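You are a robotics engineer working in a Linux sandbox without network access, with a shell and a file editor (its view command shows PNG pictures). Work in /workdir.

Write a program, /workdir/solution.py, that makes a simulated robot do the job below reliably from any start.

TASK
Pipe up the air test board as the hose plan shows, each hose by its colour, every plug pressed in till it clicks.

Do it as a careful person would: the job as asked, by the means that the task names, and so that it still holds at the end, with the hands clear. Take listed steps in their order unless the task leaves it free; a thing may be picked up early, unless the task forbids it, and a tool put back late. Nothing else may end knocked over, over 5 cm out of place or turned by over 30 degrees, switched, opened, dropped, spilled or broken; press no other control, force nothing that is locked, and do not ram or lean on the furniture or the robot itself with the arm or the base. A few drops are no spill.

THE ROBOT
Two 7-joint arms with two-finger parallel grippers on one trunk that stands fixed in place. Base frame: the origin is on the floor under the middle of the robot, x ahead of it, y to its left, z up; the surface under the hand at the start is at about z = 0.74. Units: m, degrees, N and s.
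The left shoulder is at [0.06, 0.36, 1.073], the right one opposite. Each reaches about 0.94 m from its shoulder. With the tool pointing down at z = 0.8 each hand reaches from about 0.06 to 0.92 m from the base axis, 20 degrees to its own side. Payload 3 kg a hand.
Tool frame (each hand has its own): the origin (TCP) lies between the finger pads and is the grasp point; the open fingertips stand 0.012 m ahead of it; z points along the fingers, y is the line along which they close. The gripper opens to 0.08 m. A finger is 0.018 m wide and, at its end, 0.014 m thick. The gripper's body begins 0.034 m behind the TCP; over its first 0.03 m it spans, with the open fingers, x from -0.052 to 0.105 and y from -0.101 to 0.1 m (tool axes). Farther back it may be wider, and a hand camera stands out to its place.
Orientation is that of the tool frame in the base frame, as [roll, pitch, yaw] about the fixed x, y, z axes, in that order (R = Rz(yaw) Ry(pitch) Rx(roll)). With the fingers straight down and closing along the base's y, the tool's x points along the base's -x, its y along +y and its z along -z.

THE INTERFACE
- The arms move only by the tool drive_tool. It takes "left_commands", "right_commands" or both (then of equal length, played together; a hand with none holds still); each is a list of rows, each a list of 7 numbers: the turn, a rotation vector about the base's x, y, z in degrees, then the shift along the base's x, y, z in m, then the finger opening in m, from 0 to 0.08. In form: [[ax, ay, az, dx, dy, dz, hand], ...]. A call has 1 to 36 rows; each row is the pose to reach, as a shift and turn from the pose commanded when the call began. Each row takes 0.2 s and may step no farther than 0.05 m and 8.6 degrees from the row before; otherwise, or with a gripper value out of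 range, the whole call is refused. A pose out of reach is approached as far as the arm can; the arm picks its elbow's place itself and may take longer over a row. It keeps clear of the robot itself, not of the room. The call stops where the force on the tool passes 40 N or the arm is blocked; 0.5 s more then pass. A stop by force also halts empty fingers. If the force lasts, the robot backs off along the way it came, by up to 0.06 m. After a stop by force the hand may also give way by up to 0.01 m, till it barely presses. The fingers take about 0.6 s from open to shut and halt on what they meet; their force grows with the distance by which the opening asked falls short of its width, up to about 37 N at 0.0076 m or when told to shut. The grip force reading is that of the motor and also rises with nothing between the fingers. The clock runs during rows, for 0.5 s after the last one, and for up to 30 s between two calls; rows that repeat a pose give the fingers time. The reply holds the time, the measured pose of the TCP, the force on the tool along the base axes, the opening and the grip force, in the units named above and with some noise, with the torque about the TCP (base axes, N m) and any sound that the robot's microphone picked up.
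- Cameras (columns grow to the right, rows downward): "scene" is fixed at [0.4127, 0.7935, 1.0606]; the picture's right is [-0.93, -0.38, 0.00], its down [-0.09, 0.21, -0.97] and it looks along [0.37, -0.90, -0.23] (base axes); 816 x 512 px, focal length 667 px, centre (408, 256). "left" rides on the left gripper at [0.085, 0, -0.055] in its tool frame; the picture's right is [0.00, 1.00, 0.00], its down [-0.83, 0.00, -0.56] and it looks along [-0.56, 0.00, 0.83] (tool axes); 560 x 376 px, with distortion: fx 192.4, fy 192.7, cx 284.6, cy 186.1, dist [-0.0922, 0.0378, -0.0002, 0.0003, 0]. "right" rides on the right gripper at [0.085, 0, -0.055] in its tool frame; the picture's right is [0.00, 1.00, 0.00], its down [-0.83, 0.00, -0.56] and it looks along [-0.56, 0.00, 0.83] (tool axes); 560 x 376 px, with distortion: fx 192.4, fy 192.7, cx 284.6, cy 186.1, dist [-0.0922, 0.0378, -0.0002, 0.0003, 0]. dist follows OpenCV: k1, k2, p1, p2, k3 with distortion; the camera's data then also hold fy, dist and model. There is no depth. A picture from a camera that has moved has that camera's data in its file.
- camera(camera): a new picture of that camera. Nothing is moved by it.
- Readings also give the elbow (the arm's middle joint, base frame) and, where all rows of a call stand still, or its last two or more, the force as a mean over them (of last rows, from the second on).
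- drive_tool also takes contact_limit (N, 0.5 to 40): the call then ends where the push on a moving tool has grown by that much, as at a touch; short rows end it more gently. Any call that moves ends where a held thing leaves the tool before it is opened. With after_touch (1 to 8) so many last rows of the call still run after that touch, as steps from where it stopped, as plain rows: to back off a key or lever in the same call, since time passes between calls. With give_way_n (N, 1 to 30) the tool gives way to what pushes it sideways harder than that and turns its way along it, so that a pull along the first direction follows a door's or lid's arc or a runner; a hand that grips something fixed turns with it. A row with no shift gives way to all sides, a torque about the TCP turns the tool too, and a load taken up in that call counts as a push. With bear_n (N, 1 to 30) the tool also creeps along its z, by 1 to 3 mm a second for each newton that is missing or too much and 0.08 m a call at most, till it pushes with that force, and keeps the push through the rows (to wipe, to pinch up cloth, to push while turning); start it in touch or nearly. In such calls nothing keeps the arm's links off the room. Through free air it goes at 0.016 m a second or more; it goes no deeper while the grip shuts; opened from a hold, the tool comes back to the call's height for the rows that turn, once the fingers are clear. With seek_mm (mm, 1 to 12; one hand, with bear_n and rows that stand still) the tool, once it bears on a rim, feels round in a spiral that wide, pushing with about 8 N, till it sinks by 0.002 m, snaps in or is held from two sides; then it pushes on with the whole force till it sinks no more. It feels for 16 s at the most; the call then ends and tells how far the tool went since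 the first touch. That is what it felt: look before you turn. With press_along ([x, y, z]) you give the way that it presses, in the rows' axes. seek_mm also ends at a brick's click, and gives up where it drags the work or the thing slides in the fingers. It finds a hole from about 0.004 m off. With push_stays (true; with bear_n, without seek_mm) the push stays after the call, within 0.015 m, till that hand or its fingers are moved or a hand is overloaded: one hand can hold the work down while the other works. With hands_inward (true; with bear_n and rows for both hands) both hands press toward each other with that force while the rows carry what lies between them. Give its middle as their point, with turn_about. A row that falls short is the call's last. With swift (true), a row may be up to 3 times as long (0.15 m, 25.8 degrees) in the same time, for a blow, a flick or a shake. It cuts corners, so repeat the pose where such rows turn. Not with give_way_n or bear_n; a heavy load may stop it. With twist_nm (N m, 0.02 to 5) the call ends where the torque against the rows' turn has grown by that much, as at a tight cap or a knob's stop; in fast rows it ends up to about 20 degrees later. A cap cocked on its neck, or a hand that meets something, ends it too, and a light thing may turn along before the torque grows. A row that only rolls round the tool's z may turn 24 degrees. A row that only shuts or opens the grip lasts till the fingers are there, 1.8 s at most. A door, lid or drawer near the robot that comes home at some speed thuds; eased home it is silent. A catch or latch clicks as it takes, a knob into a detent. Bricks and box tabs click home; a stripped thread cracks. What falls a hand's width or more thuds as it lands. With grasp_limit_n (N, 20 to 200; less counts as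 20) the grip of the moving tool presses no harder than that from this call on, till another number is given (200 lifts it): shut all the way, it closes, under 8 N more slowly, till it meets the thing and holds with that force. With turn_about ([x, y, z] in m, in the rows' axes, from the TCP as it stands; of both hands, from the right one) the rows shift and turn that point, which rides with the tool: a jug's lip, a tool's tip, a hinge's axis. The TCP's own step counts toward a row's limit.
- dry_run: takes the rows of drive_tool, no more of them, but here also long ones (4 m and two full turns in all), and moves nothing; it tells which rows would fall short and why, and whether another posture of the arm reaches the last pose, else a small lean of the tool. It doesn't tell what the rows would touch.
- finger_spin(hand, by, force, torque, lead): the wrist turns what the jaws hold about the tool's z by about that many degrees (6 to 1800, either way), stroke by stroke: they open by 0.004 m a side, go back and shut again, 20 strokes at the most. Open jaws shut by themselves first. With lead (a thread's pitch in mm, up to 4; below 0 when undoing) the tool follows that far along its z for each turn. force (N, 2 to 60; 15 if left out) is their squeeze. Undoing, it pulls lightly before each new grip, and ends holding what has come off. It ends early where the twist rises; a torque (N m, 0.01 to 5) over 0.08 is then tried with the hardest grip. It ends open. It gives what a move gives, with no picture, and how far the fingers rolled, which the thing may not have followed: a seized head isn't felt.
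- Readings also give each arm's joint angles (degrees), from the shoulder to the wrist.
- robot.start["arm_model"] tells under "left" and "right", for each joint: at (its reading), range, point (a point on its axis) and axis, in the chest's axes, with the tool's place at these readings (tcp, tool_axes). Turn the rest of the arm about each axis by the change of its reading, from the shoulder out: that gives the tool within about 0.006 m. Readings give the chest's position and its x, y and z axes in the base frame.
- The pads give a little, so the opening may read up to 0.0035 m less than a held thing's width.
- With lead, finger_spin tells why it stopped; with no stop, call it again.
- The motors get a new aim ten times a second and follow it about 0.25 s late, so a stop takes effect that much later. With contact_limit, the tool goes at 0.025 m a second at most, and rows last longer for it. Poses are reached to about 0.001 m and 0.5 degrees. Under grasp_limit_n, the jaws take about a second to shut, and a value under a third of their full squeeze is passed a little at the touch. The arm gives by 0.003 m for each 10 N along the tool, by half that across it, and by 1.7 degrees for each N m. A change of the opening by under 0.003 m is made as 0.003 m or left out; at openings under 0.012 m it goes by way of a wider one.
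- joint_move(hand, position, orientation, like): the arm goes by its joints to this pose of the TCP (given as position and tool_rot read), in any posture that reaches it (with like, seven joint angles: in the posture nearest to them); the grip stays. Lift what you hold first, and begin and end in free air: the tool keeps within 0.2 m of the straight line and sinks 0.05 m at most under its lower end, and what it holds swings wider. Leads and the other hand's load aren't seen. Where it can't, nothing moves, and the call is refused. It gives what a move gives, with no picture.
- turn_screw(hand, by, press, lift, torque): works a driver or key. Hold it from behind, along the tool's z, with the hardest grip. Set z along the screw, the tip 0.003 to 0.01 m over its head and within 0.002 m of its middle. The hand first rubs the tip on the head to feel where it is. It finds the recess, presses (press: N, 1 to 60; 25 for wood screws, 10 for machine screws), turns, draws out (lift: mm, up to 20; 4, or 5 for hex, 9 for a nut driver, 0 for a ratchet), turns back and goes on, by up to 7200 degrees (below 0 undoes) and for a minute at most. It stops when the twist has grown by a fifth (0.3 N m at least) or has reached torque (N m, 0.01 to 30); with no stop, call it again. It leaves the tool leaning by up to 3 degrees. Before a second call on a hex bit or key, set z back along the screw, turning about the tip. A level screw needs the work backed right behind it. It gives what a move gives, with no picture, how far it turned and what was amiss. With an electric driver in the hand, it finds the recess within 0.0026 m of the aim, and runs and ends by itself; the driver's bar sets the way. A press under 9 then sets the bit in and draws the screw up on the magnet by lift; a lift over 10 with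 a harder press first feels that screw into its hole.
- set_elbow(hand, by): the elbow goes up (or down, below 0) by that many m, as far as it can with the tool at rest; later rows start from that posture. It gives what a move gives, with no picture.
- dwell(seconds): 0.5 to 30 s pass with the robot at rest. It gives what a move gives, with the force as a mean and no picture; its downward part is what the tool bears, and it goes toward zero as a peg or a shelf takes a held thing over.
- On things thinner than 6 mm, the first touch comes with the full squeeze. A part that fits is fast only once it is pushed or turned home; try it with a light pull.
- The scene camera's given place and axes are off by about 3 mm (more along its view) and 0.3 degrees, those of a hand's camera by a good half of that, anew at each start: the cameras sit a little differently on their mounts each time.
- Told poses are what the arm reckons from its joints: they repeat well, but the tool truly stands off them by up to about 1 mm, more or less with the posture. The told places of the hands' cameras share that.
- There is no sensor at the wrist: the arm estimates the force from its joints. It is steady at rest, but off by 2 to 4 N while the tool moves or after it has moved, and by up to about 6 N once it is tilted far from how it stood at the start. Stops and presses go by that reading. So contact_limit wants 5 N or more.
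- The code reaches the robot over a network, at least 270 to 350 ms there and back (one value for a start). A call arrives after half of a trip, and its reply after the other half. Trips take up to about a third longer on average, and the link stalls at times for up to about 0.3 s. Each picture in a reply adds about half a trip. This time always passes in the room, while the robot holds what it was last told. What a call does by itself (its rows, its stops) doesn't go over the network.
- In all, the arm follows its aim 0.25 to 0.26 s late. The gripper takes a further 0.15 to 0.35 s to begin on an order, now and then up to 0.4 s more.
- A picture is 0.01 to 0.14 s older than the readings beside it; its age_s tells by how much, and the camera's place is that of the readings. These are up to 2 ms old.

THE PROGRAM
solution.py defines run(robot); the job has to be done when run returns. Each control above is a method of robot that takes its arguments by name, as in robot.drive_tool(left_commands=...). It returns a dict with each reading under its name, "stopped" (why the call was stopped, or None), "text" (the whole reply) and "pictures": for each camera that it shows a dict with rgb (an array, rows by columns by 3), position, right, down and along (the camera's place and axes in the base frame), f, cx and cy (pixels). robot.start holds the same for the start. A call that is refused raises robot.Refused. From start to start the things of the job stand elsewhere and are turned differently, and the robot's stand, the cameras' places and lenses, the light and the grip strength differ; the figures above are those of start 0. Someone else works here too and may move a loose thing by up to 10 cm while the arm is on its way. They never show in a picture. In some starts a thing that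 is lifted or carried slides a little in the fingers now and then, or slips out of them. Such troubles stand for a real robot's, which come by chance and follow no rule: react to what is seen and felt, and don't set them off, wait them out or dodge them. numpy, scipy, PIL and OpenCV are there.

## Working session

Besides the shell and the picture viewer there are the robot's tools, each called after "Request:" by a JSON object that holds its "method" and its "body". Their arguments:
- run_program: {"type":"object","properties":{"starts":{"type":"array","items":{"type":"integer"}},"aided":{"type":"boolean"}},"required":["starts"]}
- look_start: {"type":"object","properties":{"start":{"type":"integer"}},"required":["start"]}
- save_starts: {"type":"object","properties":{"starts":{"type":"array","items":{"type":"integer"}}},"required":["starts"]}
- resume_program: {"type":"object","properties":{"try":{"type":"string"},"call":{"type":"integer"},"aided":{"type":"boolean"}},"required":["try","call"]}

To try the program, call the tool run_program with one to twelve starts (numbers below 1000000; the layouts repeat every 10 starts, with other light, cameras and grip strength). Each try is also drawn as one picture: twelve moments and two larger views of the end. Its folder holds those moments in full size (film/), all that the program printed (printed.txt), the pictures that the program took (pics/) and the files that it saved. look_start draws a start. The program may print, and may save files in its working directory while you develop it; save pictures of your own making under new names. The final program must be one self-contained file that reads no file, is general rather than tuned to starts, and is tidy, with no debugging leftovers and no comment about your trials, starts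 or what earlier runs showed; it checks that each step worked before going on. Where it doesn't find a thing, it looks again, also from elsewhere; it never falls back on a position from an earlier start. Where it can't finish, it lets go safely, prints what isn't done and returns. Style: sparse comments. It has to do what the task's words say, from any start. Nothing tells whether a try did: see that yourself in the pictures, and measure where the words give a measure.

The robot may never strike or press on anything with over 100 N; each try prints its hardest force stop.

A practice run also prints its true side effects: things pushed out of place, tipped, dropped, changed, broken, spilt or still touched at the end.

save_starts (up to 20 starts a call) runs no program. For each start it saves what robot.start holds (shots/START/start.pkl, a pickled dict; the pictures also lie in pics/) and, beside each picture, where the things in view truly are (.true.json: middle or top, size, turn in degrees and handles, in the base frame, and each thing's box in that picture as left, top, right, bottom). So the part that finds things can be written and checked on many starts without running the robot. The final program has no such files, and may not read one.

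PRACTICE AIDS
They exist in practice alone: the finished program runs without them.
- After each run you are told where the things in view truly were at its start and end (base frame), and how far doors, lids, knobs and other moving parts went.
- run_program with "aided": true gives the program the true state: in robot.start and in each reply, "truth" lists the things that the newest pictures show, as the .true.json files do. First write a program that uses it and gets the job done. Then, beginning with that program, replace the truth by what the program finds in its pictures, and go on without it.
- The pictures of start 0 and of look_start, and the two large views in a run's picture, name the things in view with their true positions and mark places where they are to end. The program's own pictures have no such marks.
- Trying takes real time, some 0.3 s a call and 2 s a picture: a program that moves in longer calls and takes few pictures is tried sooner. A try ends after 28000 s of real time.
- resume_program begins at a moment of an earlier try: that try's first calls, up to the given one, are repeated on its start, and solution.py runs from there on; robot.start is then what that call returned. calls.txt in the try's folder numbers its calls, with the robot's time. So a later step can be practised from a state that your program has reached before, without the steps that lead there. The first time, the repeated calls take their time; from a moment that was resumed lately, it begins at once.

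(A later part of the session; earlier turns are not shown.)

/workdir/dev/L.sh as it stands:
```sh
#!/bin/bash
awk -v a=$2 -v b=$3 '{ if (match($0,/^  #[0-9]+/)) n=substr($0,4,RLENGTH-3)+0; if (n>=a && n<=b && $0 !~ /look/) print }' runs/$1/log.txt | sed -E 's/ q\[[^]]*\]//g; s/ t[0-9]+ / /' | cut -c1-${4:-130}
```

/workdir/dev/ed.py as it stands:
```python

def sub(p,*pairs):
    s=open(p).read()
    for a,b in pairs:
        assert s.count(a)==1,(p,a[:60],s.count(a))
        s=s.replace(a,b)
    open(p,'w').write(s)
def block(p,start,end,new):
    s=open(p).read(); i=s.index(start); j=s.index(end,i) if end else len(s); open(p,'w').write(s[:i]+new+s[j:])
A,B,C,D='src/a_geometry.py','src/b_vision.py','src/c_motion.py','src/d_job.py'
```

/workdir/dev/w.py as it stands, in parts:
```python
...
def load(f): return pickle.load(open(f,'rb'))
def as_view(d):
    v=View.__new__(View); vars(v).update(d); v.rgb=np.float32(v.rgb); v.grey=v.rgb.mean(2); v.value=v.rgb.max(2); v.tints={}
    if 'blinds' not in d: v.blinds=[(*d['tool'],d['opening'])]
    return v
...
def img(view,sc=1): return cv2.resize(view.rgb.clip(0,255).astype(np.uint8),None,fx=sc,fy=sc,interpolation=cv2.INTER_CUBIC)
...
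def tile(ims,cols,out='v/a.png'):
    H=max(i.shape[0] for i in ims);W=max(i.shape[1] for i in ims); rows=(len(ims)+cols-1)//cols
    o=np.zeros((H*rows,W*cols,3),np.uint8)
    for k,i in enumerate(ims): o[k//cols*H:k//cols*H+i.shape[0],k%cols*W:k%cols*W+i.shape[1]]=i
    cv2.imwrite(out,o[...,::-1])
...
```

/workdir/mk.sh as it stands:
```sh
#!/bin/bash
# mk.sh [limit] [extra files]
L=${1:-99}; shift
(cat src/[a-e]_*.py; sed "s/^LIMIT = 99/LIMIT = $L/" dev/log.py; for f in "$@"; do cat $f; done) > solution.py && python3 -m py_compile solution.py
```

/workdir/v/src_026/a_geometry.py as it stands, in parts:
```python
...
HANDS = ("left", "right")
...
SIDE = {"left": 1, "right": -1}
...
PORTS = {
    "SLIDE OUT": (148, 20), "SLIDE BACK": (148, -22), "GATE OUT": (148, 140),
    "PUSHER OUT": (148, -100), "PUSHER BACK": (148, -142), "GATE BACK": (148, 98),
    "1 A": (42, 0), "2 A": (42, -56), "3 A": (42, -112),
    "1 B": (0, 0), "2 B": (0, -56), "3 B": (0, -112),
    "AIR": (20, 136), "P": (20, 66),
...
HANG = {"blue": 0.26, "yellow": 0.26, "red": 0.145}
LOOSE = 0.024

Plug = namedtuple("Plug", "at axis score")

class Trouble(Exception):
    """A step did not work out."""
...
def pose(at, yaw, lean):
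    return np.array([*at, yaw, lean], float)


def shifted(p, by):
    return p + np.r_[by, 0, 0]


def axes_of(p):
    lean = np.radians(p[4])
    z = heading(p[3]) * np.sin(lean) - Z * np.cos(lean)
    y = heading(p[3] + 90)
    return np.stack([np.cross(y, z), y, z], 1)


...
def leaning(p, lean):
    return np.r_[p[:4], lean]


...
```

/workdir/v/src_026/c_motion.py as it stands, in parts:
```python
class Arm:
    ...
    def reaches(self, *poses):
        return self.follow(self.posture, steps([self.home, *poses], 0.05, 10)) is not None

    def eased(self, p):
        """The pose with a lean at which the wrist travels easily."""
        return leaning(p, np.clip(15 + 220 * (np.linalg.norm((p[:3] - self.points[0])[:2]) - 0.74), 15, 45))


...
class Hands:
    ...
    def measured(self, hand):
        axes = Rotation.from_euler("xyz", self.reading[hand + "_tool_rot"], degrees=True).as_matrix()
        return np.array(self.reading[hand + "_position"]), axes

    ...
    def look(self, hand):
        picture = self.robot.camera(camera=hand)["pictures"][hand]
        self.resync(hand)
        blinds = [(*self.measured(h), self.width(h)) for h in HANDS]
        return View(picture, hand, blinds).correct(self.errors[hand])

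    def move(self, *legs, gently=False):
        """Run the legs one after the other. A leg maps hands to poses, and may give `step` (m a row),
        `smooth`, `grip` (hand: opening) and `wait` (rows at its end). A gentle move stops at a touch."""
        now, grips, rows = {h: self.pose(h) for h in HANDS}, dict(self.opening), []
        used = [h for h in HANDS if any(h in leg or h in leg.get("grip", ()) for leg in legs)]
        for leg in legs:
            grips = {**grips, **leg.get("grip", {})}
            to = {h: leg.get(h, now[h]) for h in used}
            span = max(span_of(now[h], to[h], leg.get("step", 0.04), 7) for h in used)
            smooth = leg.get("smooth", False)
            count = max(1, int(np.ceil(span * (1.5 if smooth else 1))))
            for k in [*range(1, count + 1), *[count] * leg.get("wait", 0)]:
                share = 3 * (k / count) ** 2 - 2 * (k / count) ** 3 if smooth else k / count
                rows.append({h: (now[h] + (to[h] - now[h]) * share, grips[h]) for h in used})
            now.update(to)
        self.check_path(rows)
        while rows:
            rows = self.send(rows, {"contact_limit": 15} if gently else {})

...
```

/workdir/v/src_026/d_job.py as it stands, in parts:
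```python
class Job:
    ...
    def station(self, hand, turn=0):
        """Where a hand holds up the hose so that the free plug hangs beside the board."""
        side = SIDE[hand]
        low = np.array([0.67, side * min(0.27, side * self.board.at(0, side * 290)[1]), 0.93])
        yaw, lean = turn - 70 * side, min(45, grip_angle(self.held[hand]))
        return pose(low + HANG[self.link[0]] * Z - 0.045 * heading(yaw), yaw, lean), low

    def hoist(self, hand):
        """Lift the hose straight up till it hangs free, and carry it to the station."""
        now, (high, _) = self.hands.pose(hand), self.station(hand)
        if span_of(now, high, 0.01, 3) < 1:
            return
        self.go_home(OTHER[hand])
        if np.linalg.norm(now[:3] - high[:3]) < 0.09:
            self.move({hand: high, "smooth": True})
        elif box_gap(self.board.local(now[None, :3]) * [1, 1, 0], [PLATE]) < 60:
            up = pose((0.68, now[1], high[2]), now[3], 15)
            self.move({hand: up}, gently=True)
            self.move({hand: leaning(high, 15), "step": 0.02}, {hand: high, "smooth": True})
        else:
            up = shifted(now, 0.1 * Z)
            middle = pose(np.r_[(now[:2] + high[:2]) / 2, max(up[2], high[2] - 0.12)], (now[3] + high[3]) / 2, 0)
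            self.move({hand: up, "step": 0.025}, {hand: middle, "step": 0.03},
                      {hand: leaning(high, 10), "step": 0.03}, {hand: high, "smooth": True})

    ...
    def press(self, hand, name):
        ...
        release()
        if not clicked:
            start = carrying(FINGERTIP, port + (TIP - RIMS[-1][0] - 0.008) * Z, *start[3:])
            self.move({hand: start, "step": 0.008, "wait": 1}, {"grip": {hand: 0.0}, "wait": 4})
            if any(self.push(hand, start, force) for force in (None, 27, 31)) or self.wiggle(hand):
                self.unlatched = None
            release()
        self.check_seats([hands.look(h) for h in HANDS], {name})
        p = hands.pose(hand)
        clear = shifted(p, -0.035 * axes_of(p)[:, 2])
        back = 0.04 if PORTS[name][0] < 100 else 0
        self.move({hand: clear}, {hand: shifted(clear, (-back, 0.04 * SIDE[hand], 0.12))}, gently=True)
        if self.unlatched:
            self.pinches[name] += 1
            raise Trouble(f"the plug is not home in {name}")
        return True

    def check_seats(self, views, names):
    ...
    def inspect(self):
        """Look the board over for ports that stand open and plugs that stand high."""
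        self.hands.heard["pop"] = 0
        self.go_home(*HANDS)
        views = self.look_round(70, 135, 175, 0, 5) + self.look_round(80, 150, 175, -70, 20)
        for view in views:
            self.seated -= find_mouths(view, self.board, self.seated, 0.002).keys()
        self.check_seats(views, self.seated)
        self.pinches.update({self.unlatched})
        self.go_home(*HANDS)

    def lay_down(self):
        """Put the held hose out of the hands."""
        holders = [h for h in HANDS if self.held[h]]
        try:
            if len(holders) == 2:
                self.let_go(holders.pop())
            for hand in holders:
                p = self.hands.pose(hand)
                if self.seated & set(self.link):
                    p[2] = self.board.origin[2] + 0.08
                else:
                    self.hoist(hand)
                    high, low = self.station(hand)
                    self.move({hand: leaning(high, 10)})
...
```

Request:
{"method": "resume_program", "body": {"try": "026_start59", "call": 42}}

```text
start 59: the program ran to its end; ended at 112 s after 15 calls; force stops 0; side effects: ab blue1 b is still touched; ab blue1 is still touched; picture: runs/027_start59/film.png
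truly, at the start (base frame, m): blue air hose middle [0.678, 0.269, 0.743]; blue hose plug middle [0.672, 0.168, 0.747], turned 8.0 degrees; blue hose plug middle [0.71, 0.174, 0.747], turned -173.0 degrees; blue air hose middle [0.669, -0.443, 0.743]; blue hose plug middle [0.675, -0.342, 0.747], turned -14.0 degrees; blue hose plug middle [0.712, -0.351, 0.747], turned 165.0 degrees; blue air hose middle [0.834, -0.409, 0.743]; blue hose plug middle [0.776, -0.326, 0.747], turned 25.0 degrees; blue hose plug middle [0.811, -0.31, 0.747], turned -157.0 degrees; yellow air hose middle [0.599, -0.387, 0.743]; yellow hose plug middle [0.56, -0.294, 0.747], turned -173.0 degrees; yellow hose plug middle [0.597, -0.286, 0.747], turned -171.0 degrees; yellow air hose middle [0.763, 0.325, 0.744]; yellow hose plug middle [0.757, 0.225, 0.747], turned -176.0 degrees; yellow hose plug middle [0.776, 0.226, 0.747], turned 180.0 degrees; yellow air hose middle [0.801, 0.333, 0.744]
truly, at the end (base frame, m): blue air hose middle [0.825, -0.019, 0.937]; blue hose plug middle [0.812, -0.035, 0.808], turned -72.0 degrees; blue hose plug middle [0.834, 0.082, 0.909], turned 114.0 degrees; blue air hose middle [0.669, -0.443, 0.743]; blue hose plug middle [0.675, -0.342, 0.747], turned -14.0 degrees; blue hose plug middle [0.712, -0.351, 0.747], turned 165.0 degrees; blue air hose middle [0.834, -0.409, 0.743]; blue hose plug middle [0.776, -0.326, 0.747], turned 25.0 degrees; blue hose plug middle [0.811, -0.31, 0.747], turned -157.0 degrees; yellow air hose middle [0.599, -0.387, 0.743]; yellow hose plug middle [0.56, -0.294, 0.747], turned -173.0 degrees; yellow hose plug middle [0.597, -0.286, 0.747], turned -171.0 degrees; yellow air hose middle [0.764, 0.325, 0.744];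 yellow hose plug middle [0.758, 0.225, 0.747], turned -177.0 degrees; yellow hose plug middle [0.776, 0.226, 0.747], turned 179.0 degrees; yellow air hose middle [0.801, 0.334, 0.744]
```

```bash
cd /workdir && ls runs/027_start59 && python3 - <<'E'
exec(open('dev/w.py').read())
ims=[]
for k in (0,1,2,4):
    im=cv2.imread(f'runs/027_start59/sc{k}.png')[...,::-1]; ims.append(cv2.resize(im[60:400,200:560],None,fx=1.25,fy=1.25,interpolation=cv2.INTER_CUBIC))
fs=sorted(glob.glob('runs/027_start59/v*.pkl'))
for k in (0,1,2,4):
    v=as_view(load(fs[k])['view']); im=img(v,1.7)[::-1,::-1]; ims.append(im[:425,330:780].copy())
tile(ims,4)
E
dev/L.sh 027_start59 40 70 150
```

```text
calls.txt
film
film.png
log.txt
pics
printed.txt
sc0.png
sc1.png
sc2.png
sc3.png
sc4.png
solution.py
v0045.pkl
v0048.pkl
v0051.pkl
v0054.pkl
v0057.pkl
  #46 gap18 room10 need200 r [795.3 -42.9 853.1] y25 l16 F[ 0  1 -1] w23.8 
  #49 gap24 room24 need200 r [795.1 -48.9 871.5] y25 l16 F[0 0 0] w23.8 
  #52 gap29 room41 need200 r [794.8 -54.4 888.1] y25 l16 F[-1  1 -5] w23.8 
  #55 gap33 room53 need200 r [793.7 -57.3 895. ] y25 l15 F[ -2   5 -13] w23.8 
```

View /workdir/v/a.png

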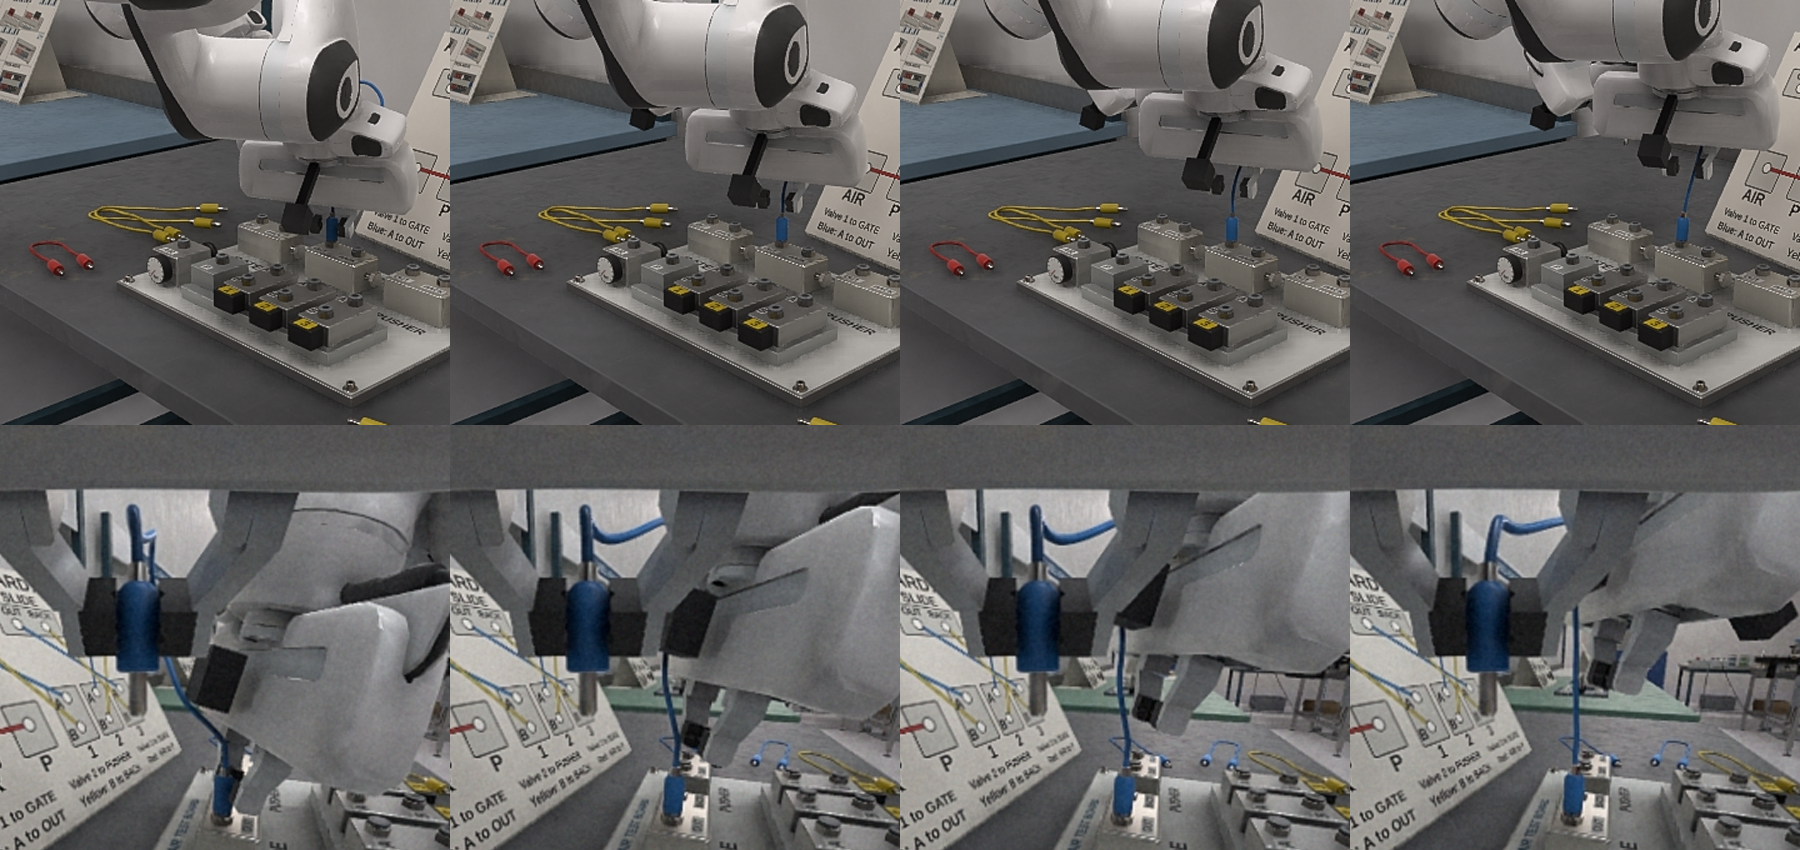

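```bash
cd /workdir && cat > v/t1.py <<'E'
def _work(job):
    H = job.hands
    H.reading = H.robot.dwell(seconds=0.5)
    job.held['right'] = None; job.seated.add('SLIDE OUT'); H.opening['right'] = LOOSE
    for h in HANDS: H.aim[h] = H.measured(h)
    _send = H.send
    H.send = lambda rows, limits: _send(rows, {'contact_limit': 8} if limits else {})
    def snap(k):
        from PIL import Image
        Image.fromarray(H.robot.camera(camera='scene')['pictures']['scene']['rgb']).save(f'sc{k}.png'); H.look('left')
    def go(*legs):
        try: job.move(*legs, gently=True)
        except Trouble as t: print(str(t)[:30])
    p = H.pose('right')
    clear = shifted(p, -0.035 * axes_of(p)[:, 2])
    go({'right': clear}, {'right': shifted(clear, np.array([0, -0.04, 0.12]))}); snap(0)
    low = shifted(clear, 0.015 * Z)
    go({'right': low}, {'right': leaning(shifted(low, -0.045 * X), 5)}); snap(1)
    back = leaning(shifted(low, -0.09 * X), -5)
    go({'right': back}); snap(2)
    go({'right': shifted(back, np.array([0, -0.04, 0.11]))}); snap(4)
Job.work = _work
E
./mk.sh 99 v/hook.py v/t1.py; cat > v/show.py <<'E'
exec(open('dev/w.py').read())
ims=[]; r=glob.glob('runs/'+sys.argv[1]+'*')[0]
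for k in sorted(glob.glob(r+'/sc*.png')):
    im=cv2.imread(k)[...,::-1]; ims.append(cv2.resize(im[60:400,200:560],None,fx=1.0,fy=1.0,interpolation=cv2.INTER_CUBIC))
n=len(ims)
for f in sorted(glob.glob(r+'/v*.pkl')):
    v=as_view(load(f)['view']); im=img(v,1.0)[::-1,::-1]; ims.append(im[:340,150:510].copy())
tile(ims,n)
E
```

```text
(no output)
```

Request:
{"method": "resume_program", "body": {"try": "026_start59", "call": 42}}

```text
start 59: the program ran to its end; ended at 120 s after 13 calls; force stops 0; side effects: ab blue1 b is still touched; picture: runs/028_start59/film.png
truly, at the start (base frame, m): blue air hose middle [0.678, 0.269, 0.743]; blue hose plug middle [0.672, 0.168, 0.747], turned 8.0 degrees; blue hose plug middle [0.71, 0.174, 0.747], turned -173.0 degrees; blue air hose middle [0.669, -0.443, 0.743]; blue hose plug middle [0.675, -0.342, 0.747], turned -14.0 degrees; blue hose plug middle [0.712, -0.351, 0.747], turned 165.0 degrees; blue air hose middle [0.834, -0.409, 0.743]; blue hose plug middle [0.776, -0.326, 0.747], turned 25.0 degrees; blue hose plug middle [0.811, -0.31, 0.747], turned -157.0 degrees; yellow air hose middle [0.599, -0.387, 0.743]; yellow hose plug middle [0.56, -0.294, 0.747], turned -173.0 degrees; yellow hose plug middle [0.597, -0.286, 0.747], turned -171.0 degrees; yellow air hose middle [0.763, 0.325, 0.744]; yellow hose plug middle [0.757, 0.225, 0.747], turned -176.0 degrees; yellow hose plug middle [0.776, 0.226, 0.747], turned 180.0 degrees; yellow air hose middle [0.801, 0.333, 0.744]
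truly, at the end (base frame, m): blue air hose middle [0.818, -0.011, 0.935]; blue hose plug middle [0.812, -0.035, 0.808], turned -72.0 degrees; blue hose plug middle [0.834, 0.082, 0.909], turned 114.0 degrees; blue air hose middle [0.669, -0.443, 0.743]; blue hose plug middle [0.675, -0.342, 0.747], turned -14.0 degrees; blue hose plug middle [0.712, -0.351, 0.747], turned 165.0 degrees; blue air hose middle [0.834, -0.409, 0.743]; blue hose plug middle [0.776, -0.326, 0.747], turned 25.0 degrees; blue hose plug middle [0.811, -0.31, 0.747], turned -157.0 degrees; yellow air hose middle [0.599, -0.387, 0.743]; yellow hose plug middle [0.56, -0.294, 0.747], turned -173.0 degrees; yellow hose plug middle [0.597, -0.286, 0.747], turned -171.0 degrees; yellow air hose middle [0.764, 0.325, 0.744]; yellow hose plug middle [0.758, 0.225, 0.747], turned -177.0 degrees; yellow hose plug middle [0.776, 0.226, 0.747], turned 179.0 degrees; yellow air hose middle [0.801, 0.334, 0.744]
stopped in row 3 (right hand):
```

```bash
cd /workdir && rm -f v/a.png; python3 v/show.py 028; dev/L.sh 028_start59 40 70 120
```

```text
  #44 gap18 room9 need200 r [794.6 -55.9 891.6] y25 l15 F[ 0  1 -5] w23.8 stopped in row 3 (right hand): the force on th
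  #47 gap10 room21 need200 r [751.2 -43.  870.1] y24 l6 F[1 0 0] w23.8 
  #50 gap19 room67 need200 r [706.  -43.6 870.2] y24 l-4 F[0 0 0] w23.8 
  #53 gap40 room103 need200 r [706.1 -83.4 980.2] y24 l-4 F[ 0 -1  0] w23.8 
```

View /workdir/v/a.png

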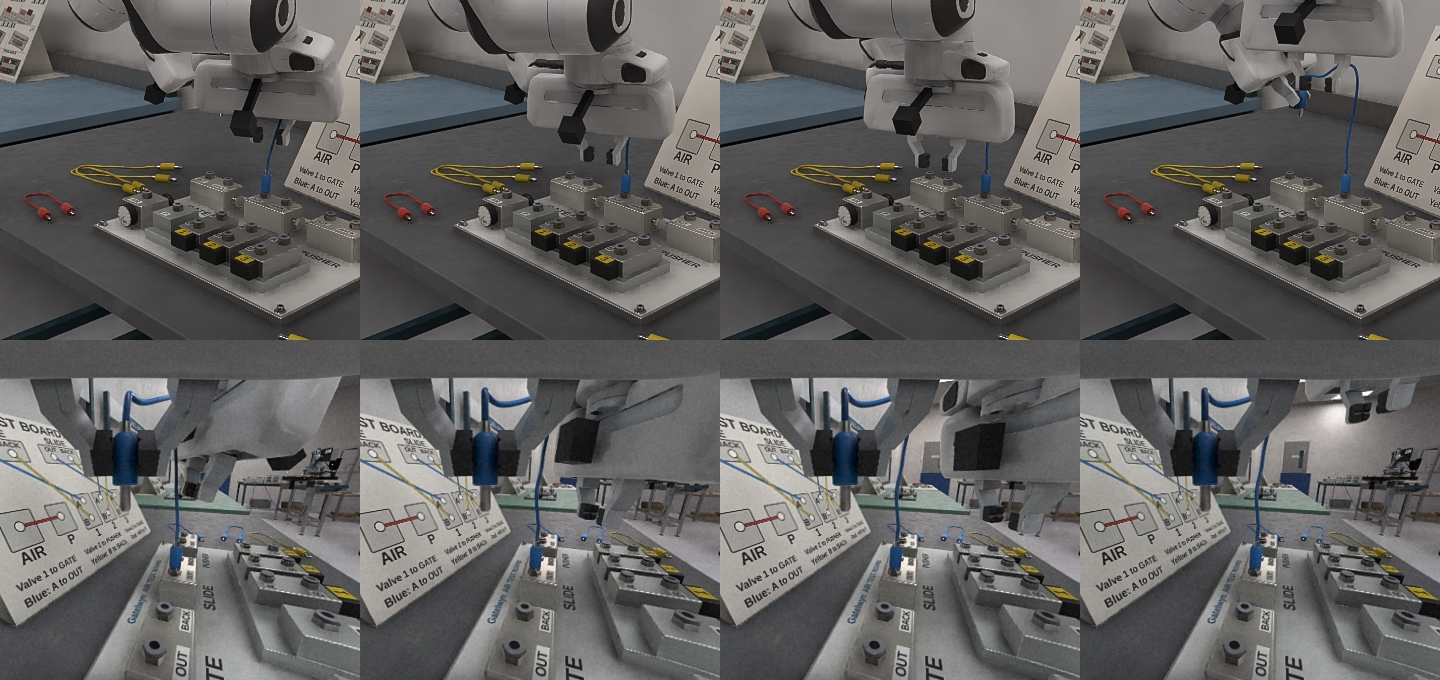

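```bash
cd /workdir && python3 - <<'E'
exec(open('dev/ed.py').read())
sub(C,('''    def move(self, *legs, gently=False):
        """Run the legs one after the other. A leg maps hands to poses, and may give `step` (m a row),
        `smooth`, `grip` (hand: opening) and `wait` (rows at its end). A gentle move stops at a touch."""''',
'''    def move(self, *legs, feel=None):
        """Run the legs one after the other; with `feel`, stop at a push of so many N. A leg maps hands to
        poses, and may give `step` (m a row), `smooth`, `grip` (hand: opening) and `wait` (rows at its end)."""'''),
('{"contact_limit": 15} if gently else {}','{"contact_limit": feel} if feel else {}'))
s=open(D).read().replace('gently=True','feel=GENTLE'); open(D,'w').write(s)
sub(A,('LOOSE = 0.024\n','LOOSE = 0.024\nGENTLE = 15\n'))
sub(D,('''        p = hands.pose(hand)
        clear = shifted(p, -0.035 * axes_of(p)[:, 2])
        back = 0.04 if PORTS[name][0] < 100 else 0
        self.move({hand: clear}, {hand: shifted(clear, (-back, 0.04 * SIDE[hand], 0.12))}, feel=GENTLE)
        if self.unlatched:
            self.pinches[name] += 1
            raise Trouble(f"the plug is not home in {name}")
        return True
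''','''        self.pinches.update({self.unlatched})
        self.withdraw(hand, name)
        if self.unlatched:
            raise Trouble(f"the plug is not home in {name}")
        return True

    def withdraw(self, hand, name):
        """Lift the open hand off a plug. If the hose has caught on the hand, back out from under it."""
        p, out = self.hands.pose(hand), 0.04 * SIDE[hand]
        clear = shifted(p, -0.035 * axes_of(p)[:, 2])
        try:
            self.move({hand: clear}, {hand: shifted(clear, (-0.04 if PORTS[name][0] < 100 else 0, out, 0.12))}, feel=10)
        except Trouble:
            back = leaning(shifted(clear, (-0.06, out / 2, 0.02)), p[4] - 12)
            self.move({hand: shifted(clear, 0.015 * Z)}, {hand: back}, {hand: shifted(back, (0, out / 2, 0.1))}, feel=GENTLE)
'''),
('''            up = pose((0.68, now[1], high[2]), now[3], 15)
            self.move({hand: up}, feel=GENTLE)
''','''            ups = [arm.eased(pose((0.68, y, high[2]), now[3], 0)) for y in np.linspace(now[1], high[1], 8)]
            self.move({hand: next((up for up in ups if arm.reaches(up)), ups[-1])}, feel=GENTLE)
'''),
('''        now, (high, _) = self.hands.pose(hand), self.station(hand)
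''','''        arm, now, (high, _) = self.arms[hand], self.hands.pose(hand), self.station(hand)
'''))
E
grep -n gently src/*.py dev/*.py; dev/L.sh 026_start49 262 300 200; dev/L.sh 026_start44 292 320 200
```

```text
  #263 gap172 room87 need0 l [ 622.2 -225.7  936.6] y-50 l47 F[ 1  1 -1] w50.5 
  #265 gap172 room87 need0 l [ 622.3 -225.6  936.6] y-50 l47 F[ 1  1 -1] w50.5 
  sight [ 661.4 -270.9  928.8] slant -9 aside -25 score 0.98
  #267 gap137 room87 need0 l [ 653.8 -264.2  936.7] y-50 l45 F[ 0  0 -2] w46.4 
  #268 gap137 room87 need0 l [ 653.9 -264.   936.5] y-50 l45 F[ 0  0 -2] w12.2 
insert ['left', 'GATE BACK'] after #268
pivot ['left'] after #268
  #269 gap51 room95 need267 l [725.7  10.1 938.6] y-0 l18 F[-1 -1  0] w12.2 r [ 775.2 -154.1 1012.4] y80 l32 F[0 0 3] w12.9 
  #270 gap22 room34 need217 l [725.7  10.8 844.9] y-0 l10 F[-1 -1 -1] w12.2 r [ 775.  -124.2  919.2] y80 l32 F[1 1 2] w12.9 
  #271 gap17 room0 need215 l [697.3  11.  819.4] y-0 l10 F[-2  0 -1] w0.0 stopped in row 12 (left hand): the held thing left the tool; the commanded pose is now the measured one
back_off [] after #271
TROUBLE a plug slipped in the fingers
  #272 gap42 room14 need0 l [697.2  11.  819.3] y-0 l10 F[-1  0 -1] w23.9 
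  #273 gap42 room34 need0 l [697.3  11.4 878.9] y-0 l10 F[-1 -1 -1] w23.9 r [ 774.4 -124.3  978.3] y80 l32 F[2 2 0] w12.9 
  #274 gap36 room78 need0 l [ 689.3  460.1 1030.8] y-0 l0 F[-1  0  0] w23.9 
  #275 gap36 room78 need0 l [ 690.1  460.2 1029.6] y0 l-0 F[0 0 0] w23.9 
catch ['left'] after #275
hoist ['right'] after #275
  #276 gap450 room161 need0 r [ 679.3 -124.1 1190.3] y80 l15 F[1 0 2] w12.9 
  #277 gap475 room335 need0 r [ 654.3 -312.7 1190.9] y70 l45 F[1 0 2] w12.9 
  #278 gap151 room120 need0 l [ 667.5 -142.4  978.4] y-50 l47 F[-1  1 -1] w50.2 
  #280 gap177 room82 need0 l [ 623.8 -220.3  933.2] y-50 l47 F[-1  1 -1] w50.2 
  #282 gap177 room82 need0 l [ 623.8 -220.3  933.4] y-50 l47 F[-1  1 -1] w50.2 
  sight [ 662.1 -266.8  925.9] slant -4 aside -20 score 0.97
  #284 gap141 room84 need0 l [ 655.7 -259.7  934.4] y-50 l45 F[ 0  1 -1] w44.1 
  #285 gap141 room84 need0 l [ 655.7 -259.6  934.4] y-50 l45 F[ 0  1 -1] w12.9 
insert ['left', 'GATE BACK'] after #285
pivot ['left'] after #285
  #286 gap47 room94 need270 l [724.7  11.3 939.9] y-1 l18 F[-1 -1  0] w12.9 r [ 774.1 -149.  1011.1] y80 l32 F[0 1 0] w12.9 
  #287 gap19 room36 need212 l [725.3  10.9 846.7] y-0 l10 F[-2  0 -1] w12.9 r [ 774.8 -119.1  919. ] y80 l32 F[0 1 0] w12.9 
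  #288 gap13 room2 need210 l [707.6  11.1 859.1] y-0 l10 F[-1  0 -1] w12.9 
  #289 gap13 room21 need217 l [803.   39.3 860.9] y19 l15 F[ 0  0 -2] w12.9 r [831.8 -97.4 919. ] y70 l40 F[1 1 1] w12.9 
  measured True at [-5.8 -0.4 17.4] angle 18.9 side 0.0 tip [ 1.8 -0.4 39.7] score 0.52
enter ['left', 'GATE BACK'] after #291
sweep ['left', 'GATE BACK'] after #291
  #292 gap15 room5 need226 l [801.1  39.3 840.3] y20 l19 F[0 0 0] w12.9 r [ 831.8 -112.2  919.1] y70 l40 F[0 1 1] w12.9 
  #293 gap28 room15 need219 l [800.8  39.6 832.1] y20 l19 F[-2  1  5] w12.9 
press ['left', 'GATE BACK'] after #293
  #294 gap28 room3 need230 l [800.4  39.7 828.1] y20 l20 F[-3  3 21] w12.9 
  #295 gap28 room8 need226 l [800.6  39.2 853.8] y20 l19 F[-1  0 -2] w12.9 
  #296 gap16 room23 need194 l [801.1  39.6 862. ] y20 l19 F[-1  0 -2] w12.9 r [ 832.  -102.5  919.4] y70 l40 F[0 0 1] w12.9 
  measured True at [-6.3 -0.5 17.9] angle 21.6 side -0.0 tip [ 2.4 -0.5 39.7] score 0.54
enter ['left', 'GATE BACK'] after #298
sweep ['left', 'GATE BACK'] after #298
  #299 gap20 room1 need241 l [798.4  38.4 839.1] y20 l22 F[-2  0 -2] w12.9 r [ 831.9 -123.3  918.8] y70 l40 F[0 1 2] w12.9 
  #300 gap39 room14 need228 l [798.7  39.  832.2] y20 l22 F[-4  3  4] w12.9 
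press ['left', 'GATE BACK'] after #300
  #292 gap623 room8 need0 l [608.5 273.1 757. ] y100 l-45 F[-1 -2 -2] w12.6 
catch ['right'] after #292
hoist ['left'] after #292
  #293 gap549 room33 need0 l [ 654.9  312.9 1075.3] y-70 l21 F[ 1  2 -2] w12.7 
  #294 gap642 room308 need0 l [ 655.6  312.1 1075.2] y-70 l45 F[ 0  0 -4] w12.7 
  #295 gap100 room126 need0 r [667.1 142.3 977.7] y50 l47 F[4 2 2] w49.9 
  #297 gap127 room116 need0 r [658.2  85.  977.6] y50 l47 F[3 2 2] w49.9 
  #299 gap68 room118 need0 r [656.9 228.8 957.7] y50 l47 F[4 2 1] w49.9 
  #301 gap68 room135 need0 r [656.9 228.8 957.7] y50 l47 F[4 2 1] w49.9 
  sight [697.4 280.  946.8] slant -5 aside 7 score 0.73
  #303 gap26 room134 need0 r [691.  272.7 954.9] y50 l45 F[3 2 2] w39.0 
  #304 gap26 room136 need0 r [691.  272.7 954.9] y50 l45 F[3 2 2] w0.0 
  #305 gap26 room136 need0 r [691.  272.7 954.9] y50 l45 F[3 2 2] w24.0 
back_off [] after #305
TROUBLE the right hand missed its plug
  #306 gap26 room136 need0 r [691.  272.7 954.9] y50 l45 F[3 2 2] w24.0 
  #307 gap26 room136 need0 l [ 654.5  312.2 1074.9] y-70 l45 F[ 1  0 -4] w12.7 r [691.  272.6 954.9] y50 l45 F[3 2 2] w24.0 
  #308 gap38 room148 need0 r [ 690.1 -459.5 1029.3] y0 l-0 F[2 0 0] w24.0 
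catch ['right'] after #308
hoist ['left'] after #308
  #309 gap100 room126 need0 r [667.7 142.2 977.4] y50 l47 F[4 2 2] w49.9 
  #311 gap66 room129 need0 r [654.2 236.6 950. ] y50 l47 F[3 1 2] w49.9 
  #313 gap66 room129 need0 r [654.1 236.7 949.9] y50 l47 F[3 1 2] w49.9 
  sight [692.6 281.6 942.7] slant 3 aside 9 score 0.97
  #315 gap39 room123 need0 r [686.3 273.6 949.9] y50 l50 F[4 1 3] w40.0 
  #316 gap39 room123 need0 r [686.3 273.6 949.9] y50 l50 F[4 1 3] w12.4 
insert ['left', 'AIR'] after #316
  #317 gap27 room131 need161 l [675.6 139.2 937.6] y-40 l15 F[ 0  1 -1] w12.7 r [752.   58.7 975.6] y95 l25 F[2 2 1] w12.4 
  #318 gap34 room49 need138 l [676.  138.4 853.6] y-40 l45 F[ 0 -1 -2] w12.7 r [753.1  88.2 892.3] y95 l25 F[2 0 0] w12.4 
  measured True at [-1.6  0.1 13.6] angle 43.3 side -0.1 tip [14.5  0.1 30.7] score 0.91
enter ['left', 'AIR'] after #320
sweep ['left', 'AIR'] after #320
```

```bash
cd /workdir && grep -n -B4 "measured False" runs/026_start*/log.txt | grep -E "look|measured" | sed -E 's/runs.026_//; s/.log.txt//' | cut -c1-120; cat dev/see2.py; sed -n 80,365p src/b_vision.py
```

```text
start42-226-  #170 look left
start42-227-  #171 look right
start42:228:  measured False at [-1.  0. 12.] angle 45.0 side 0.0 tip [15.6  0.  28.6] score 1.00
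start43-240-  #182 look left
start43-241-  #183 look right
start43:242:  measured False at [-1.  0. 12.] angle 45.0 side 0.0 tip [15.6  0.  28.6] score 1.00
start44-222-  #167 look left
start44-223-  #168 look right
start44:224:  measured False at [-1.  0. 12.] angle 45.0 side 0.0 tip [15.6  0.  28.6] score 1.00
start45-236-  #178 look left
start45-237-  #179 look right
start45:238:  measured False at [-1.  0. 12.] angle 45.0 side 0.0 tip [15.6  0.  28.6] score 1.00
start45-240-  #181 look left
start45-241-  #182 look right
start45:242:  measured False at [-1.  0. 12.] angle 45.0 side 0.0 tip [15.6  0.  28.6] score 1.00
start46-313-  #232 look left
start46-314-  #233 look right
start46:315:  measured False at [-1.  0. 12.] angle 45.0 side 0.0 tip [15.6  0.  28.6] score 1.00
start46-317-  #235 look left
start46-318-  #236 look right
start46:319:  measured False at [-1.  0. 12.] angle 45.0 side 0.0 tip [15.6  0.  28.6] score 1.00
start46-465-  #342 look left
start46-466-  #343 look right
start46:467:  measured False at [-6.7  0.8 16.3] angle 14.9 side 0.0 tip [-0.7  0.8 39. ] score 0.94
start48-248-  measured True at [-3.8 -0.1 13.4] angle 43.1 side -0.1 tip [12.2 -0.1 30.5] score 0.51
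start48-250-  #188 look left
start48-251-  #189 look right
start48:252:  measured False at [-3.8 -0.1 13.4] angle 43.1 side -0.1 tip [12.2 -0.1 30.5] score 0.51
# see2.py cols scale half run:call ...   both measure views, cropped round the plug
exec(open('dev/w.py').read())
ims=[]; sc=float(sys.argv[2]); r=int(int(sys.argv[3])*sc)
for a in sys.argv[4:]:
    run,n=a.split(':'); run=glob.glob('runs/'+run+'*')[0]; p=Plug(*load(f'{run}/m{int(n):04d}.pkl'))
    for k in (int(n)-1,int(n)):
        D=load(f'{run}/v{k:04d}.pkl'); v=as_view(D['view']); im=draw(v,[p],sc); b=Board(*D['board']); dots(im,v,[b.port(x) for x in PORTS],sc,(255,0,0),1.2)
        u=(v.project(p.at-0.015*Z)*sc).astype(int); im=np.pad(im,((r,r),(r,r),(0,0)))[u[1]:u[1]+2*r,u[0]:u[0]+2*r][::-1,::-1].copy()
        cv2.putText(im,f"{a[4:]} {v.hand}",(4,14),0,0.5,(0,255,0),1); ims.append(im)
tile(ims,int(sys.argv[1]))
    ])


def spot_board(views):
    """Rough place of the board, from the pattern of its dark port mouths."""
    xs, ys = np.arange(0.42, 1.04, MM), np.arange(-0.5, 0.5, MM)
    plane = grid(Z * (TABLE + PORT_HEIGHT), X, Y, xs, ys)
    rim = [(round(5 * np.cos(a)), round(5 * np.sin(a))) for a in np.arange(12) * np.pi / 6]
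    dark = np.zeros(plane.shape[:2], np.float32)
    for view in views:
        level = cv2.GaussianBlur(np.log(view.sample(view.value, plane) + 20), (0, 0), 1.0)
        hole = np.min([np.roll(level, step, (0, 1)) for step in rim], 0) - level
        dark = np.maximum(dark, cv2.dilate(hole.clip(0, 0.3), np.ones((5, 5))))
    best = (-1, None)
    for yaw in range(-25, 26):
        steps = np.round(np.array(list(PORTS.values())) @ turned(Z * np.radians(yaw))[:2, :2].T).astype(int)
        total = sum(dark[110 + u:400 + u, 240 + v:760 + v] for u, v in steps)
        total = cv2.GaussianBlur(total, (0, 0), 1.5)
        i, j = np.unravel_index(total.argmax(), total.shape)
        if total[i, j] > best[0]:
            best = total[i, j], Board(xs[110 + i], ys[240 + j], TABLE + PORT_HEIGHT, yaw)
    return best[1]


def find_mouth(view, at, reach):
    """The pixel of the open port mouth near `at`, or None."""
    sight = view.at - at
    if not view.sees(at) or sight[2] < 0.33 * np.linalg.norm(sight) or np.linalg.norm(sight) > 0.33:
        return None
    step, half = 0.25 * MM, 22
    radius = np.hypot(*np.mgrid[-half:half + 1, -half:half + 1]) * step
    pattern = np.clip((radius - 0.0031) / 0.0008 + 0.5, 0, 1).astype(np.float32)
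    n = round(reach / step)
    span = np.arange(-n - half, n + half + 1) * step
    patch = view.sample(view.grey, grid(at, X, Y, span, span))
    match = cv2.matchTemplate(patch, pattern, cv2.TM_CCOEFF_NORMED, mask=np.float32(radius < 0.0056))
    match = np.nan_to_num(match, posinf=0, neginf=0)
    i, j = np.unravel_index(match.argmax(), match.shape)
    if match[i, j] < 0.82 or min(i, j) == 0 or max(i, j) == 2 * n:
        return None
    di, dj = [(a - c) / (2 * (a + c - 2 * b) - 1e-9) for a, b, c in (match[i - 1:i + 2, j], match[i, j - 1:j + 2])]
    return view.project(at + np.array([i + di - n, j + dj - n, 0]) * step)


def find_mouths(view, board, names, reach):
    found = {name: find_mouth(view, board.port(name), reach) for name in names}
    return {name: uv for name, uv in found.items() if uv is not None}


def adjust(views, board, errors, reach):
    """Fit the board's place and the two cameras' mounting errors to the port mouths seen."""
    seen = [find_mouths(view.correct(errors[view.hand]), board, PORTS, reach) for view in views]
    spread = np.r_[0.05, 0.05, 0.002, 0.1, ([0.0015] * 3 + [0.003] * 3) * 2, ([0.0004] * 3 + [0.001] * 3) * len(views)]
    first = np.r_[board.origin, np.radians(board.yaw), np.zeros(len(spread) - 4)]
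    first[2] = TABLE + PORT_HEIGHT

    def unpack(x):
        x = first + x * spread
        return Board(*x[:3], np.degrees(x[3])), dict(zip(HANDS, x[4:16].reshape(2, 6))), x[16:].reshape(-1, 6)

    def misfit(x):
        guess, mounts, sways = unpack(x)
        rows = [x]
        for view, mouths, sway in zip(views, seen, sways):
            if mouths:
                view.correct(mounts[view.hand], sway)
                off = view.project(np.array([guess.port(n) for n in mouths])) - list(mouths.values())
                rows.append(np.arcsinh(off.ravel() / 0.15))
        return np.concatenate(rows)

    fit = least_squares(misfit, np.zeros(len(spread)), max_nfev=25)
    good = np.sum(np.abs(fit.fun[len(spread):]).reshape(-1, 2).max(1) < 2)
    board, errors, _ = unpack(fit.x)
    for view in views:
        view.correct(errors[view.hand])
    return board, errors, good


def anchor(view, board, names, near):
    """Shift the camera so that the port mouths round a place fall where the picture has them."""
    rows, wants = [np.eye(3) / 0.0008], [np.zeros(3)]
    for name, uv in find_mouths(view, board, names, 0.003).items():
        at = board.port(name)
        weight = 1 / (0.2 + 3 * np.linalg.norm(at - near))
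        rows.append((view.project(at - np.eye(3) * 1e-5) - view.project(at)).T / 1e-5 * weight)
        wants.append((uv - view.project(at)) * weight)
    view.at = view.at + np.linalg.lstsq(np.vstack(rows), np.concatenate(wants), rcond=None)[0]
    return view


def spot_sign(views, board):
    """Place of the hose plan, from the pattern of its white port circles."""
    spots = []
    for view in views:
        level = np.log(view.rgb.min(2) + 10)
        spots.append((cv2.GaussianBlur(level, (0, 0), 1.6) - cv2.GaussianBlur(level, (0, 0), 3.5)).clip(-0.1, 0.1))

    def search(at, yaw, reach, step, turns):
        span = np.arange(-reach, reach + step / 2, step)
        feet = grid(at, X, Y, span[np.abs(span) < 0.15], span)
        for turn in turns:
            sign = Sign(0, 0, yaw + turn)
            total = sum(view.sample(spot, feet + sign.port(n)) for view, spot in zip(views, spots) for n in PORTS)
            yield total.max(), Sign(*feet[np.unravel_index(total.argmax(), total.shape)][:2], sign.yaw)

    rough = sorted(search(board.at(290, 0) * [1, 1, 0], 0, 0.3, 0.004, range(-36, 37, 2)), key=lambda f: -f[0])
    fine = (found for _, sign in rough[:4]
            for found in search(sign.origin * [1, 1, 0], sign.yaw, 0.006, MM, np.arange(-2, 2.1, 0.5)))
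    return max(fine, key=lambda f: f[0])[1]


def read_plan(views, sign):
    """The drawn lines as (colour, first port, second port), in the order of work."""
    lines = []
    for ends in itertools.combinations(PORTS, 2):
        a, b = sign.port(ends[0]), sign.port(ends[1])
        way, length = unit(b - a), np.linalg.norm(b - a)
        strip = grid(a, way, np.cross(way, sign.axes[:, 2]), np.arange(0.01, length - 0.01, 0.002), np.arange(-2, 3) * MM)
        for colour in COLOURS:
            drawn = np.max([view.sample(view.purity(colour), strip).max(1) for view in views], 0)
            lines.append((np.mean(drawn > 0.2), colour, *sorted(ends, key=PORTS.get, reverse=True)))
    plan = []
    for share, colour, first, second in sorted(lines, reverse=True):
        if share > 0.6 and not any(first in link or second in link for link in plan):
            plan.append((colour, first, second))
    return sorted(plan, key=lambda link: list(PORTS).index(link[1]))


def outline(view, at, axis):
    """Points round the barrel's silhouette, with their outward normals in the picture."""
    across = unit(np.cross(axis, view.at - at))
    angles = np.linspace(0, 2 * np.pi, 48, endpoint=False)[:, None]
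    ring = np.cos(angles) * across + np.sin(angles) * np.cross(across, axis)
    points = np.concatenate([at + along * axis + radius * ring for along, radius in RIMS])
    hull = cv2.convexHull(view.project(points).astype(np.float32), returnPoints=False).ravel()
    points = points[np.r_[hull, hull[0]]]
    edges = np.diff(view.project(points), axis=0)
    lengths = np.linalg.norm(edges, axis=1) + 1e-9
    run = np.r_[0, np.cumsum(lengths)]
    stops = (np.arange(72) + 0.5) / 72 * run[-1]
    normals = (edges[:, ::-1] * [1, -1] / lengths[:, None])[np.searchsorted(run, stops) - 1]
    points = np.stack([np.interp(stops, run, column) for column in points.T], 1)
    sides = np.abs((points - at) @ across) > 0.003
    points, normals = points[sides], normals[sides]
    front = unit(np.cross(across, axis) + np.linspace(-0.3, 0.3, 5)[:, None] * across)
    for way, rims in BANDS:
        normal = way * unit(view.project(at + MM * axis) - view.project(at))
        edge = max((at + along * axis + radius * front for along, radius in rims), key=lambda e: view.project(e[2]) @ normal)
        points, normals = np.r_[points, edge], np.r_[normals, [normal] * len(edge)]
    seen = view.sees(points)
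    return points[seen], normals[seen]


def find_edges(view, colour, uv, normals, reach):
    """How far along each normal the colour ends, and how sharply."""
    steps = np.arange(-reach - 1, reach + 1.01, 0.25)
    profile = pixels(view.tint(colour), uv[:, None] + steps[:, None] * normals[:, None]).clip(0)
    drop, steps = profile[:, :-8] - profile[:, 8:], steps[4:-4]
    peak = (drop * np.exp(-0.3 * (steps / reach) ** 2)).argmax(1)
    top = drop[np.arange(len(uv)), peak]
    near = np.abs(steps - steps[peak][:, None]) < 1.3
    share = near * (drop - 0.6 * top[:, None]).clip(0) + 1e-9
    return (share * steps).sum(1) / share.sum(1), top / (np.percentile(profile.max(1), 70) + 10)


def fit_plug(views, colour, plug, firm_at, firm_axis, reach=0.004):
    """Fit the barrel's outline to the pictures; the `firm` matrices weigh moves from the guess."""
    at, axis, score = plug.at, plug.axis, 0.0
    for share in (1, 1, 0.6, 0.4, 0.25, 0.15, 0.1, 0.1):
        # Unknowns: shift, turn, and how many pixels the blur eats off the outline.
        prior = np.zeros((8, 7))
        prior[:3, :3], prior[3:6, 3:6] = firm_at, firm_axis @ np.cross(np.eye(3), axis).T
        prior[6, 3:6], prior[7, 6] = 100 * axis, 20
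        rows, wants = [prior], [firm_at @ (plug.at - at), firm_axis @ (plug.axis - axis), [0, 20 * 0.24]]
        scores = []
        for view in views:
            points, normals = outline(view, at, axis)
            if len(points) < 8:
                continue
            uv = view.project(points)
            span = max(2.0, share * reach * view.focal[0] / np.linalg.norm(view.at - at))
            off, sharp = find_edges(view, colour, uv, normals, span)
            slope = np.stack([((view.project(points + e * 1e-5) - uv) * normals).sum(1) / 1e-5 for e in np.eye(3)], 1)
            weight = np.clip((sharp - 0.15) / 0.25, 0, 1) / np.hypot(1, (off + 0.24) / (0.25 * span)) / 0.4
            rows.append(np.c_[slope, np.cross(points - at, slope), -np.ones(len(off))] * weight[:, None])
            wants.append(off * weight)
            core = at + np.linspace(-0.013, 0.006, 9)[:, None] * axis
            shown = view.sees(core)
            filled = np.mean(view.sample(view.purity(colour), core)[shown] > 0.45) if shown.any() else 1
            scores.append(filled * np.mean((sharp > 0.2) & (np.abs(off + 0.24) < 0.7)))
        step = np.linalg.lstsq(np.vstack(rows), np.concatenate(wants), rcond=None)[0]
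        at, axis, score = at + step[:3], turned(step[3:6]) @ axis, np.mean(scores or [0])
    return Plug(at, axis, score)


def height_over(views, colour, port):
    """How far a plug stands over its seat in this port; 0 if it can't be seen.

    The search goes by its upper edges, since a pinched hose may look like the barrel's lower end."""
    heights, seat = np.arange(-8, 29) * 0.25 * MM, port + SEAT * Z
    match = np.zeros(len(heights))
    for view in views:
        points, normals = outline(view, seat, -Z)
        if len(points):
            uv = view.project(points + heights[:, None, None] * Z)
            inside, outside = (pixels(view.purity(colour), uv + way * normals).clip(0.15, 0.8) for way in (-1.3, 0.9))
            match += (inside - outside).clip(0) @ (points[:, 2] > seat[2] + 0.011)
    upright = firmness(np.eye(3), (0.0005, 0.0005, 0.002)), firmness(np.eye(3), (0.01, 0.01, 0.01))
    fit = fit_plug(views, colour, Plug(seat + heights[match.argmax()] * Z, -Z, 0), *upright, 0.0015)
    return (fit.at - seat)[2] if fit.score > 0.25 else 0


def centred(view, colour, plug, side):
    """The plug shifted along `side` to the middle of its barrel in the picture."""
    span = np.linspace(-0.012, 0.012, 97)
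    cover = view.sample(view.purity(colour), grid(plug.at, plug.axis, side, np.arange(-14, 8) * MM, span)).clip(0.3, 0.6) - 0.3
    return plug._replace(at=plug.at + np.median(cover @ span / (cover.sum(1) + 1e-6)).clip(-0.002, 0.002) * side)


def firmness(axes, spreads):
    return np.array(axes) / np.array(spreads)[:, None]


def barrels(view, colour, plane, least=5.0):
    """Barrel-like blobs on a plane of 1 mm cells: (place, way of the tip, half width in mm)."""
    mask = np.float32(view.sample(view.purity(colour), plane) > 0.5)
    depth = cv2.distanceTransform(np.uint8(mask), cv2.DIST_L2, 5)
    bulk = cv2.GaussianBlur(depth, (0, 0), 2.5)
    peaks = np.argwhere((bulk == cv2.dilate(bulk, np.ones((9, 9)))) & (depth >= least) & (depth < 13))
    along, aside = np.mgrid[-36:28, -13:14].reshape(2, -1).astype(float)
    wide = np.abs(aside)
    zones = (((along > -14) & (along < 14) & (wide < 6), 1.0), ((np.abs(along) < 12) & (wide > 9), -0.5),
             ((along > 18) & (wide < 6), -0.5), ((along < -25) & (wide < 4), 0.6))
    pattern = sum(zone * weight / zone.sum() for zone, weight in zones)
    angles = np.radians(np.arange(0, 360, 6))[:, None]
    rows, columns = along * np.cos(angles) - aside * np.sin(angles), along * np.sin(angles) + aside * np.cos(angles)
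    found = []
    for i, j in peaks:
        scale = np.clip(depth[i, j] / 7.3, 0.75, 1.35)
        k = (pixels(mask, np.stack([j + columns * scale, i + rows * scale], -1)) @ pattern).argmax()
        way = np.cos(angles[k]) * (plane[1, 0] - plane[0, 0]) + np.sin(angles[k]) * (plane[0, 1] - plane[0, 0])
        found.append((plane[i, j] + 4 * way * scale, unit(way), depth[i, j]))
    return found


def distinct(plugs):
    kept = []
    for plug in sorted(plugs, key=lambda p: -p.score):
        if all(np.linalg.norm(plug.at - other.at) > 0.012 for other in kept):
            kept.append(plug)
    return kept


def table_plane(around, reach, height):
    span = np.arange(-reach, reach, MM)
    return grid(np.r_[around[:2], TABLE + height], X, Y, span, span)


def lying_plugs(view, colour, around, reach):
    level = firmness(np.eye(3), (0.02, 0.02, 0.0008)), firmness(np.eye(3), (0.5, 0.5, 0.02))
    guesses = barrels(view, colour, table_plane(around, reach, 0.007))
    fits = [fit_plug([view], colour, Plug(at, way, 0), *level) for at, way, _ in guesses]
    return distinct(plug for plug in fits if plug.score > 0.7)


def hanging_plugs(view, colour, around, reach):
    span, sight = np.arange(-reach, reach, MM), unit((around - view.at) * [1, 1, 0])
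    loose = firmness(np.eye(3), (0.03, 0.03, 0.03)), firmness(np.eye(3), (0.15, 0.15, 0.15))
    fits = []
    for at, way, width in barrels(view, colour, grid(around, np.cross(sight, Z), Z, span, span), 4.5):
        at, ways = view.at + (at - view.at) * 7.3 / width, (-Z, way if way[2] < 0.3 else -way)
        for way, toward in itertools.product(ways, (0, 0.7, -0.7)):
            fit = fit_plug([view], colour, Plug(at, unit(way + toward * sight), 0), *loose)
            fits.append(fit._replace(score=fit.score - 0.1 * (1 + fit.axis[2])))
            if fits[-1].score > 0.9:
                break
    return distinct(plug for plug in fits if plug.score > 0.6 and np.linalg.norm(plug.at - around) < 1.3 * reach)


def uncovered(view, colour, plug):
    """The share of a lying hose that shows, from this plug on, before something covers it."""
    plane = table_plane(plug.at - 0.08 * plug.axis, 0.12, 0.003)
    mask = view.sample(view.purity(colour), plane) > 0.4
    labels = cv2.connectedComponents(np.uint8(mask))[1]
    root = mask & (np.linalg.norm(plane - (plug.at - 0.036 * plug.axis), axis=2) < 0.008)
    return min(1, np.isin(labels, labels[root]).sum() / (6000 * HANG[colour]))
```

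```bash
cd /workdir && rm -f v/a.png; python3 dev/see2.py 6 2.2 65 026_start42:171 026_start44:168 026_start45:179 026_start45:182 026_start45:185 026_start46:233 026_start49:291 026_start49:298 026_start48:189
```

```text
(no output)
```

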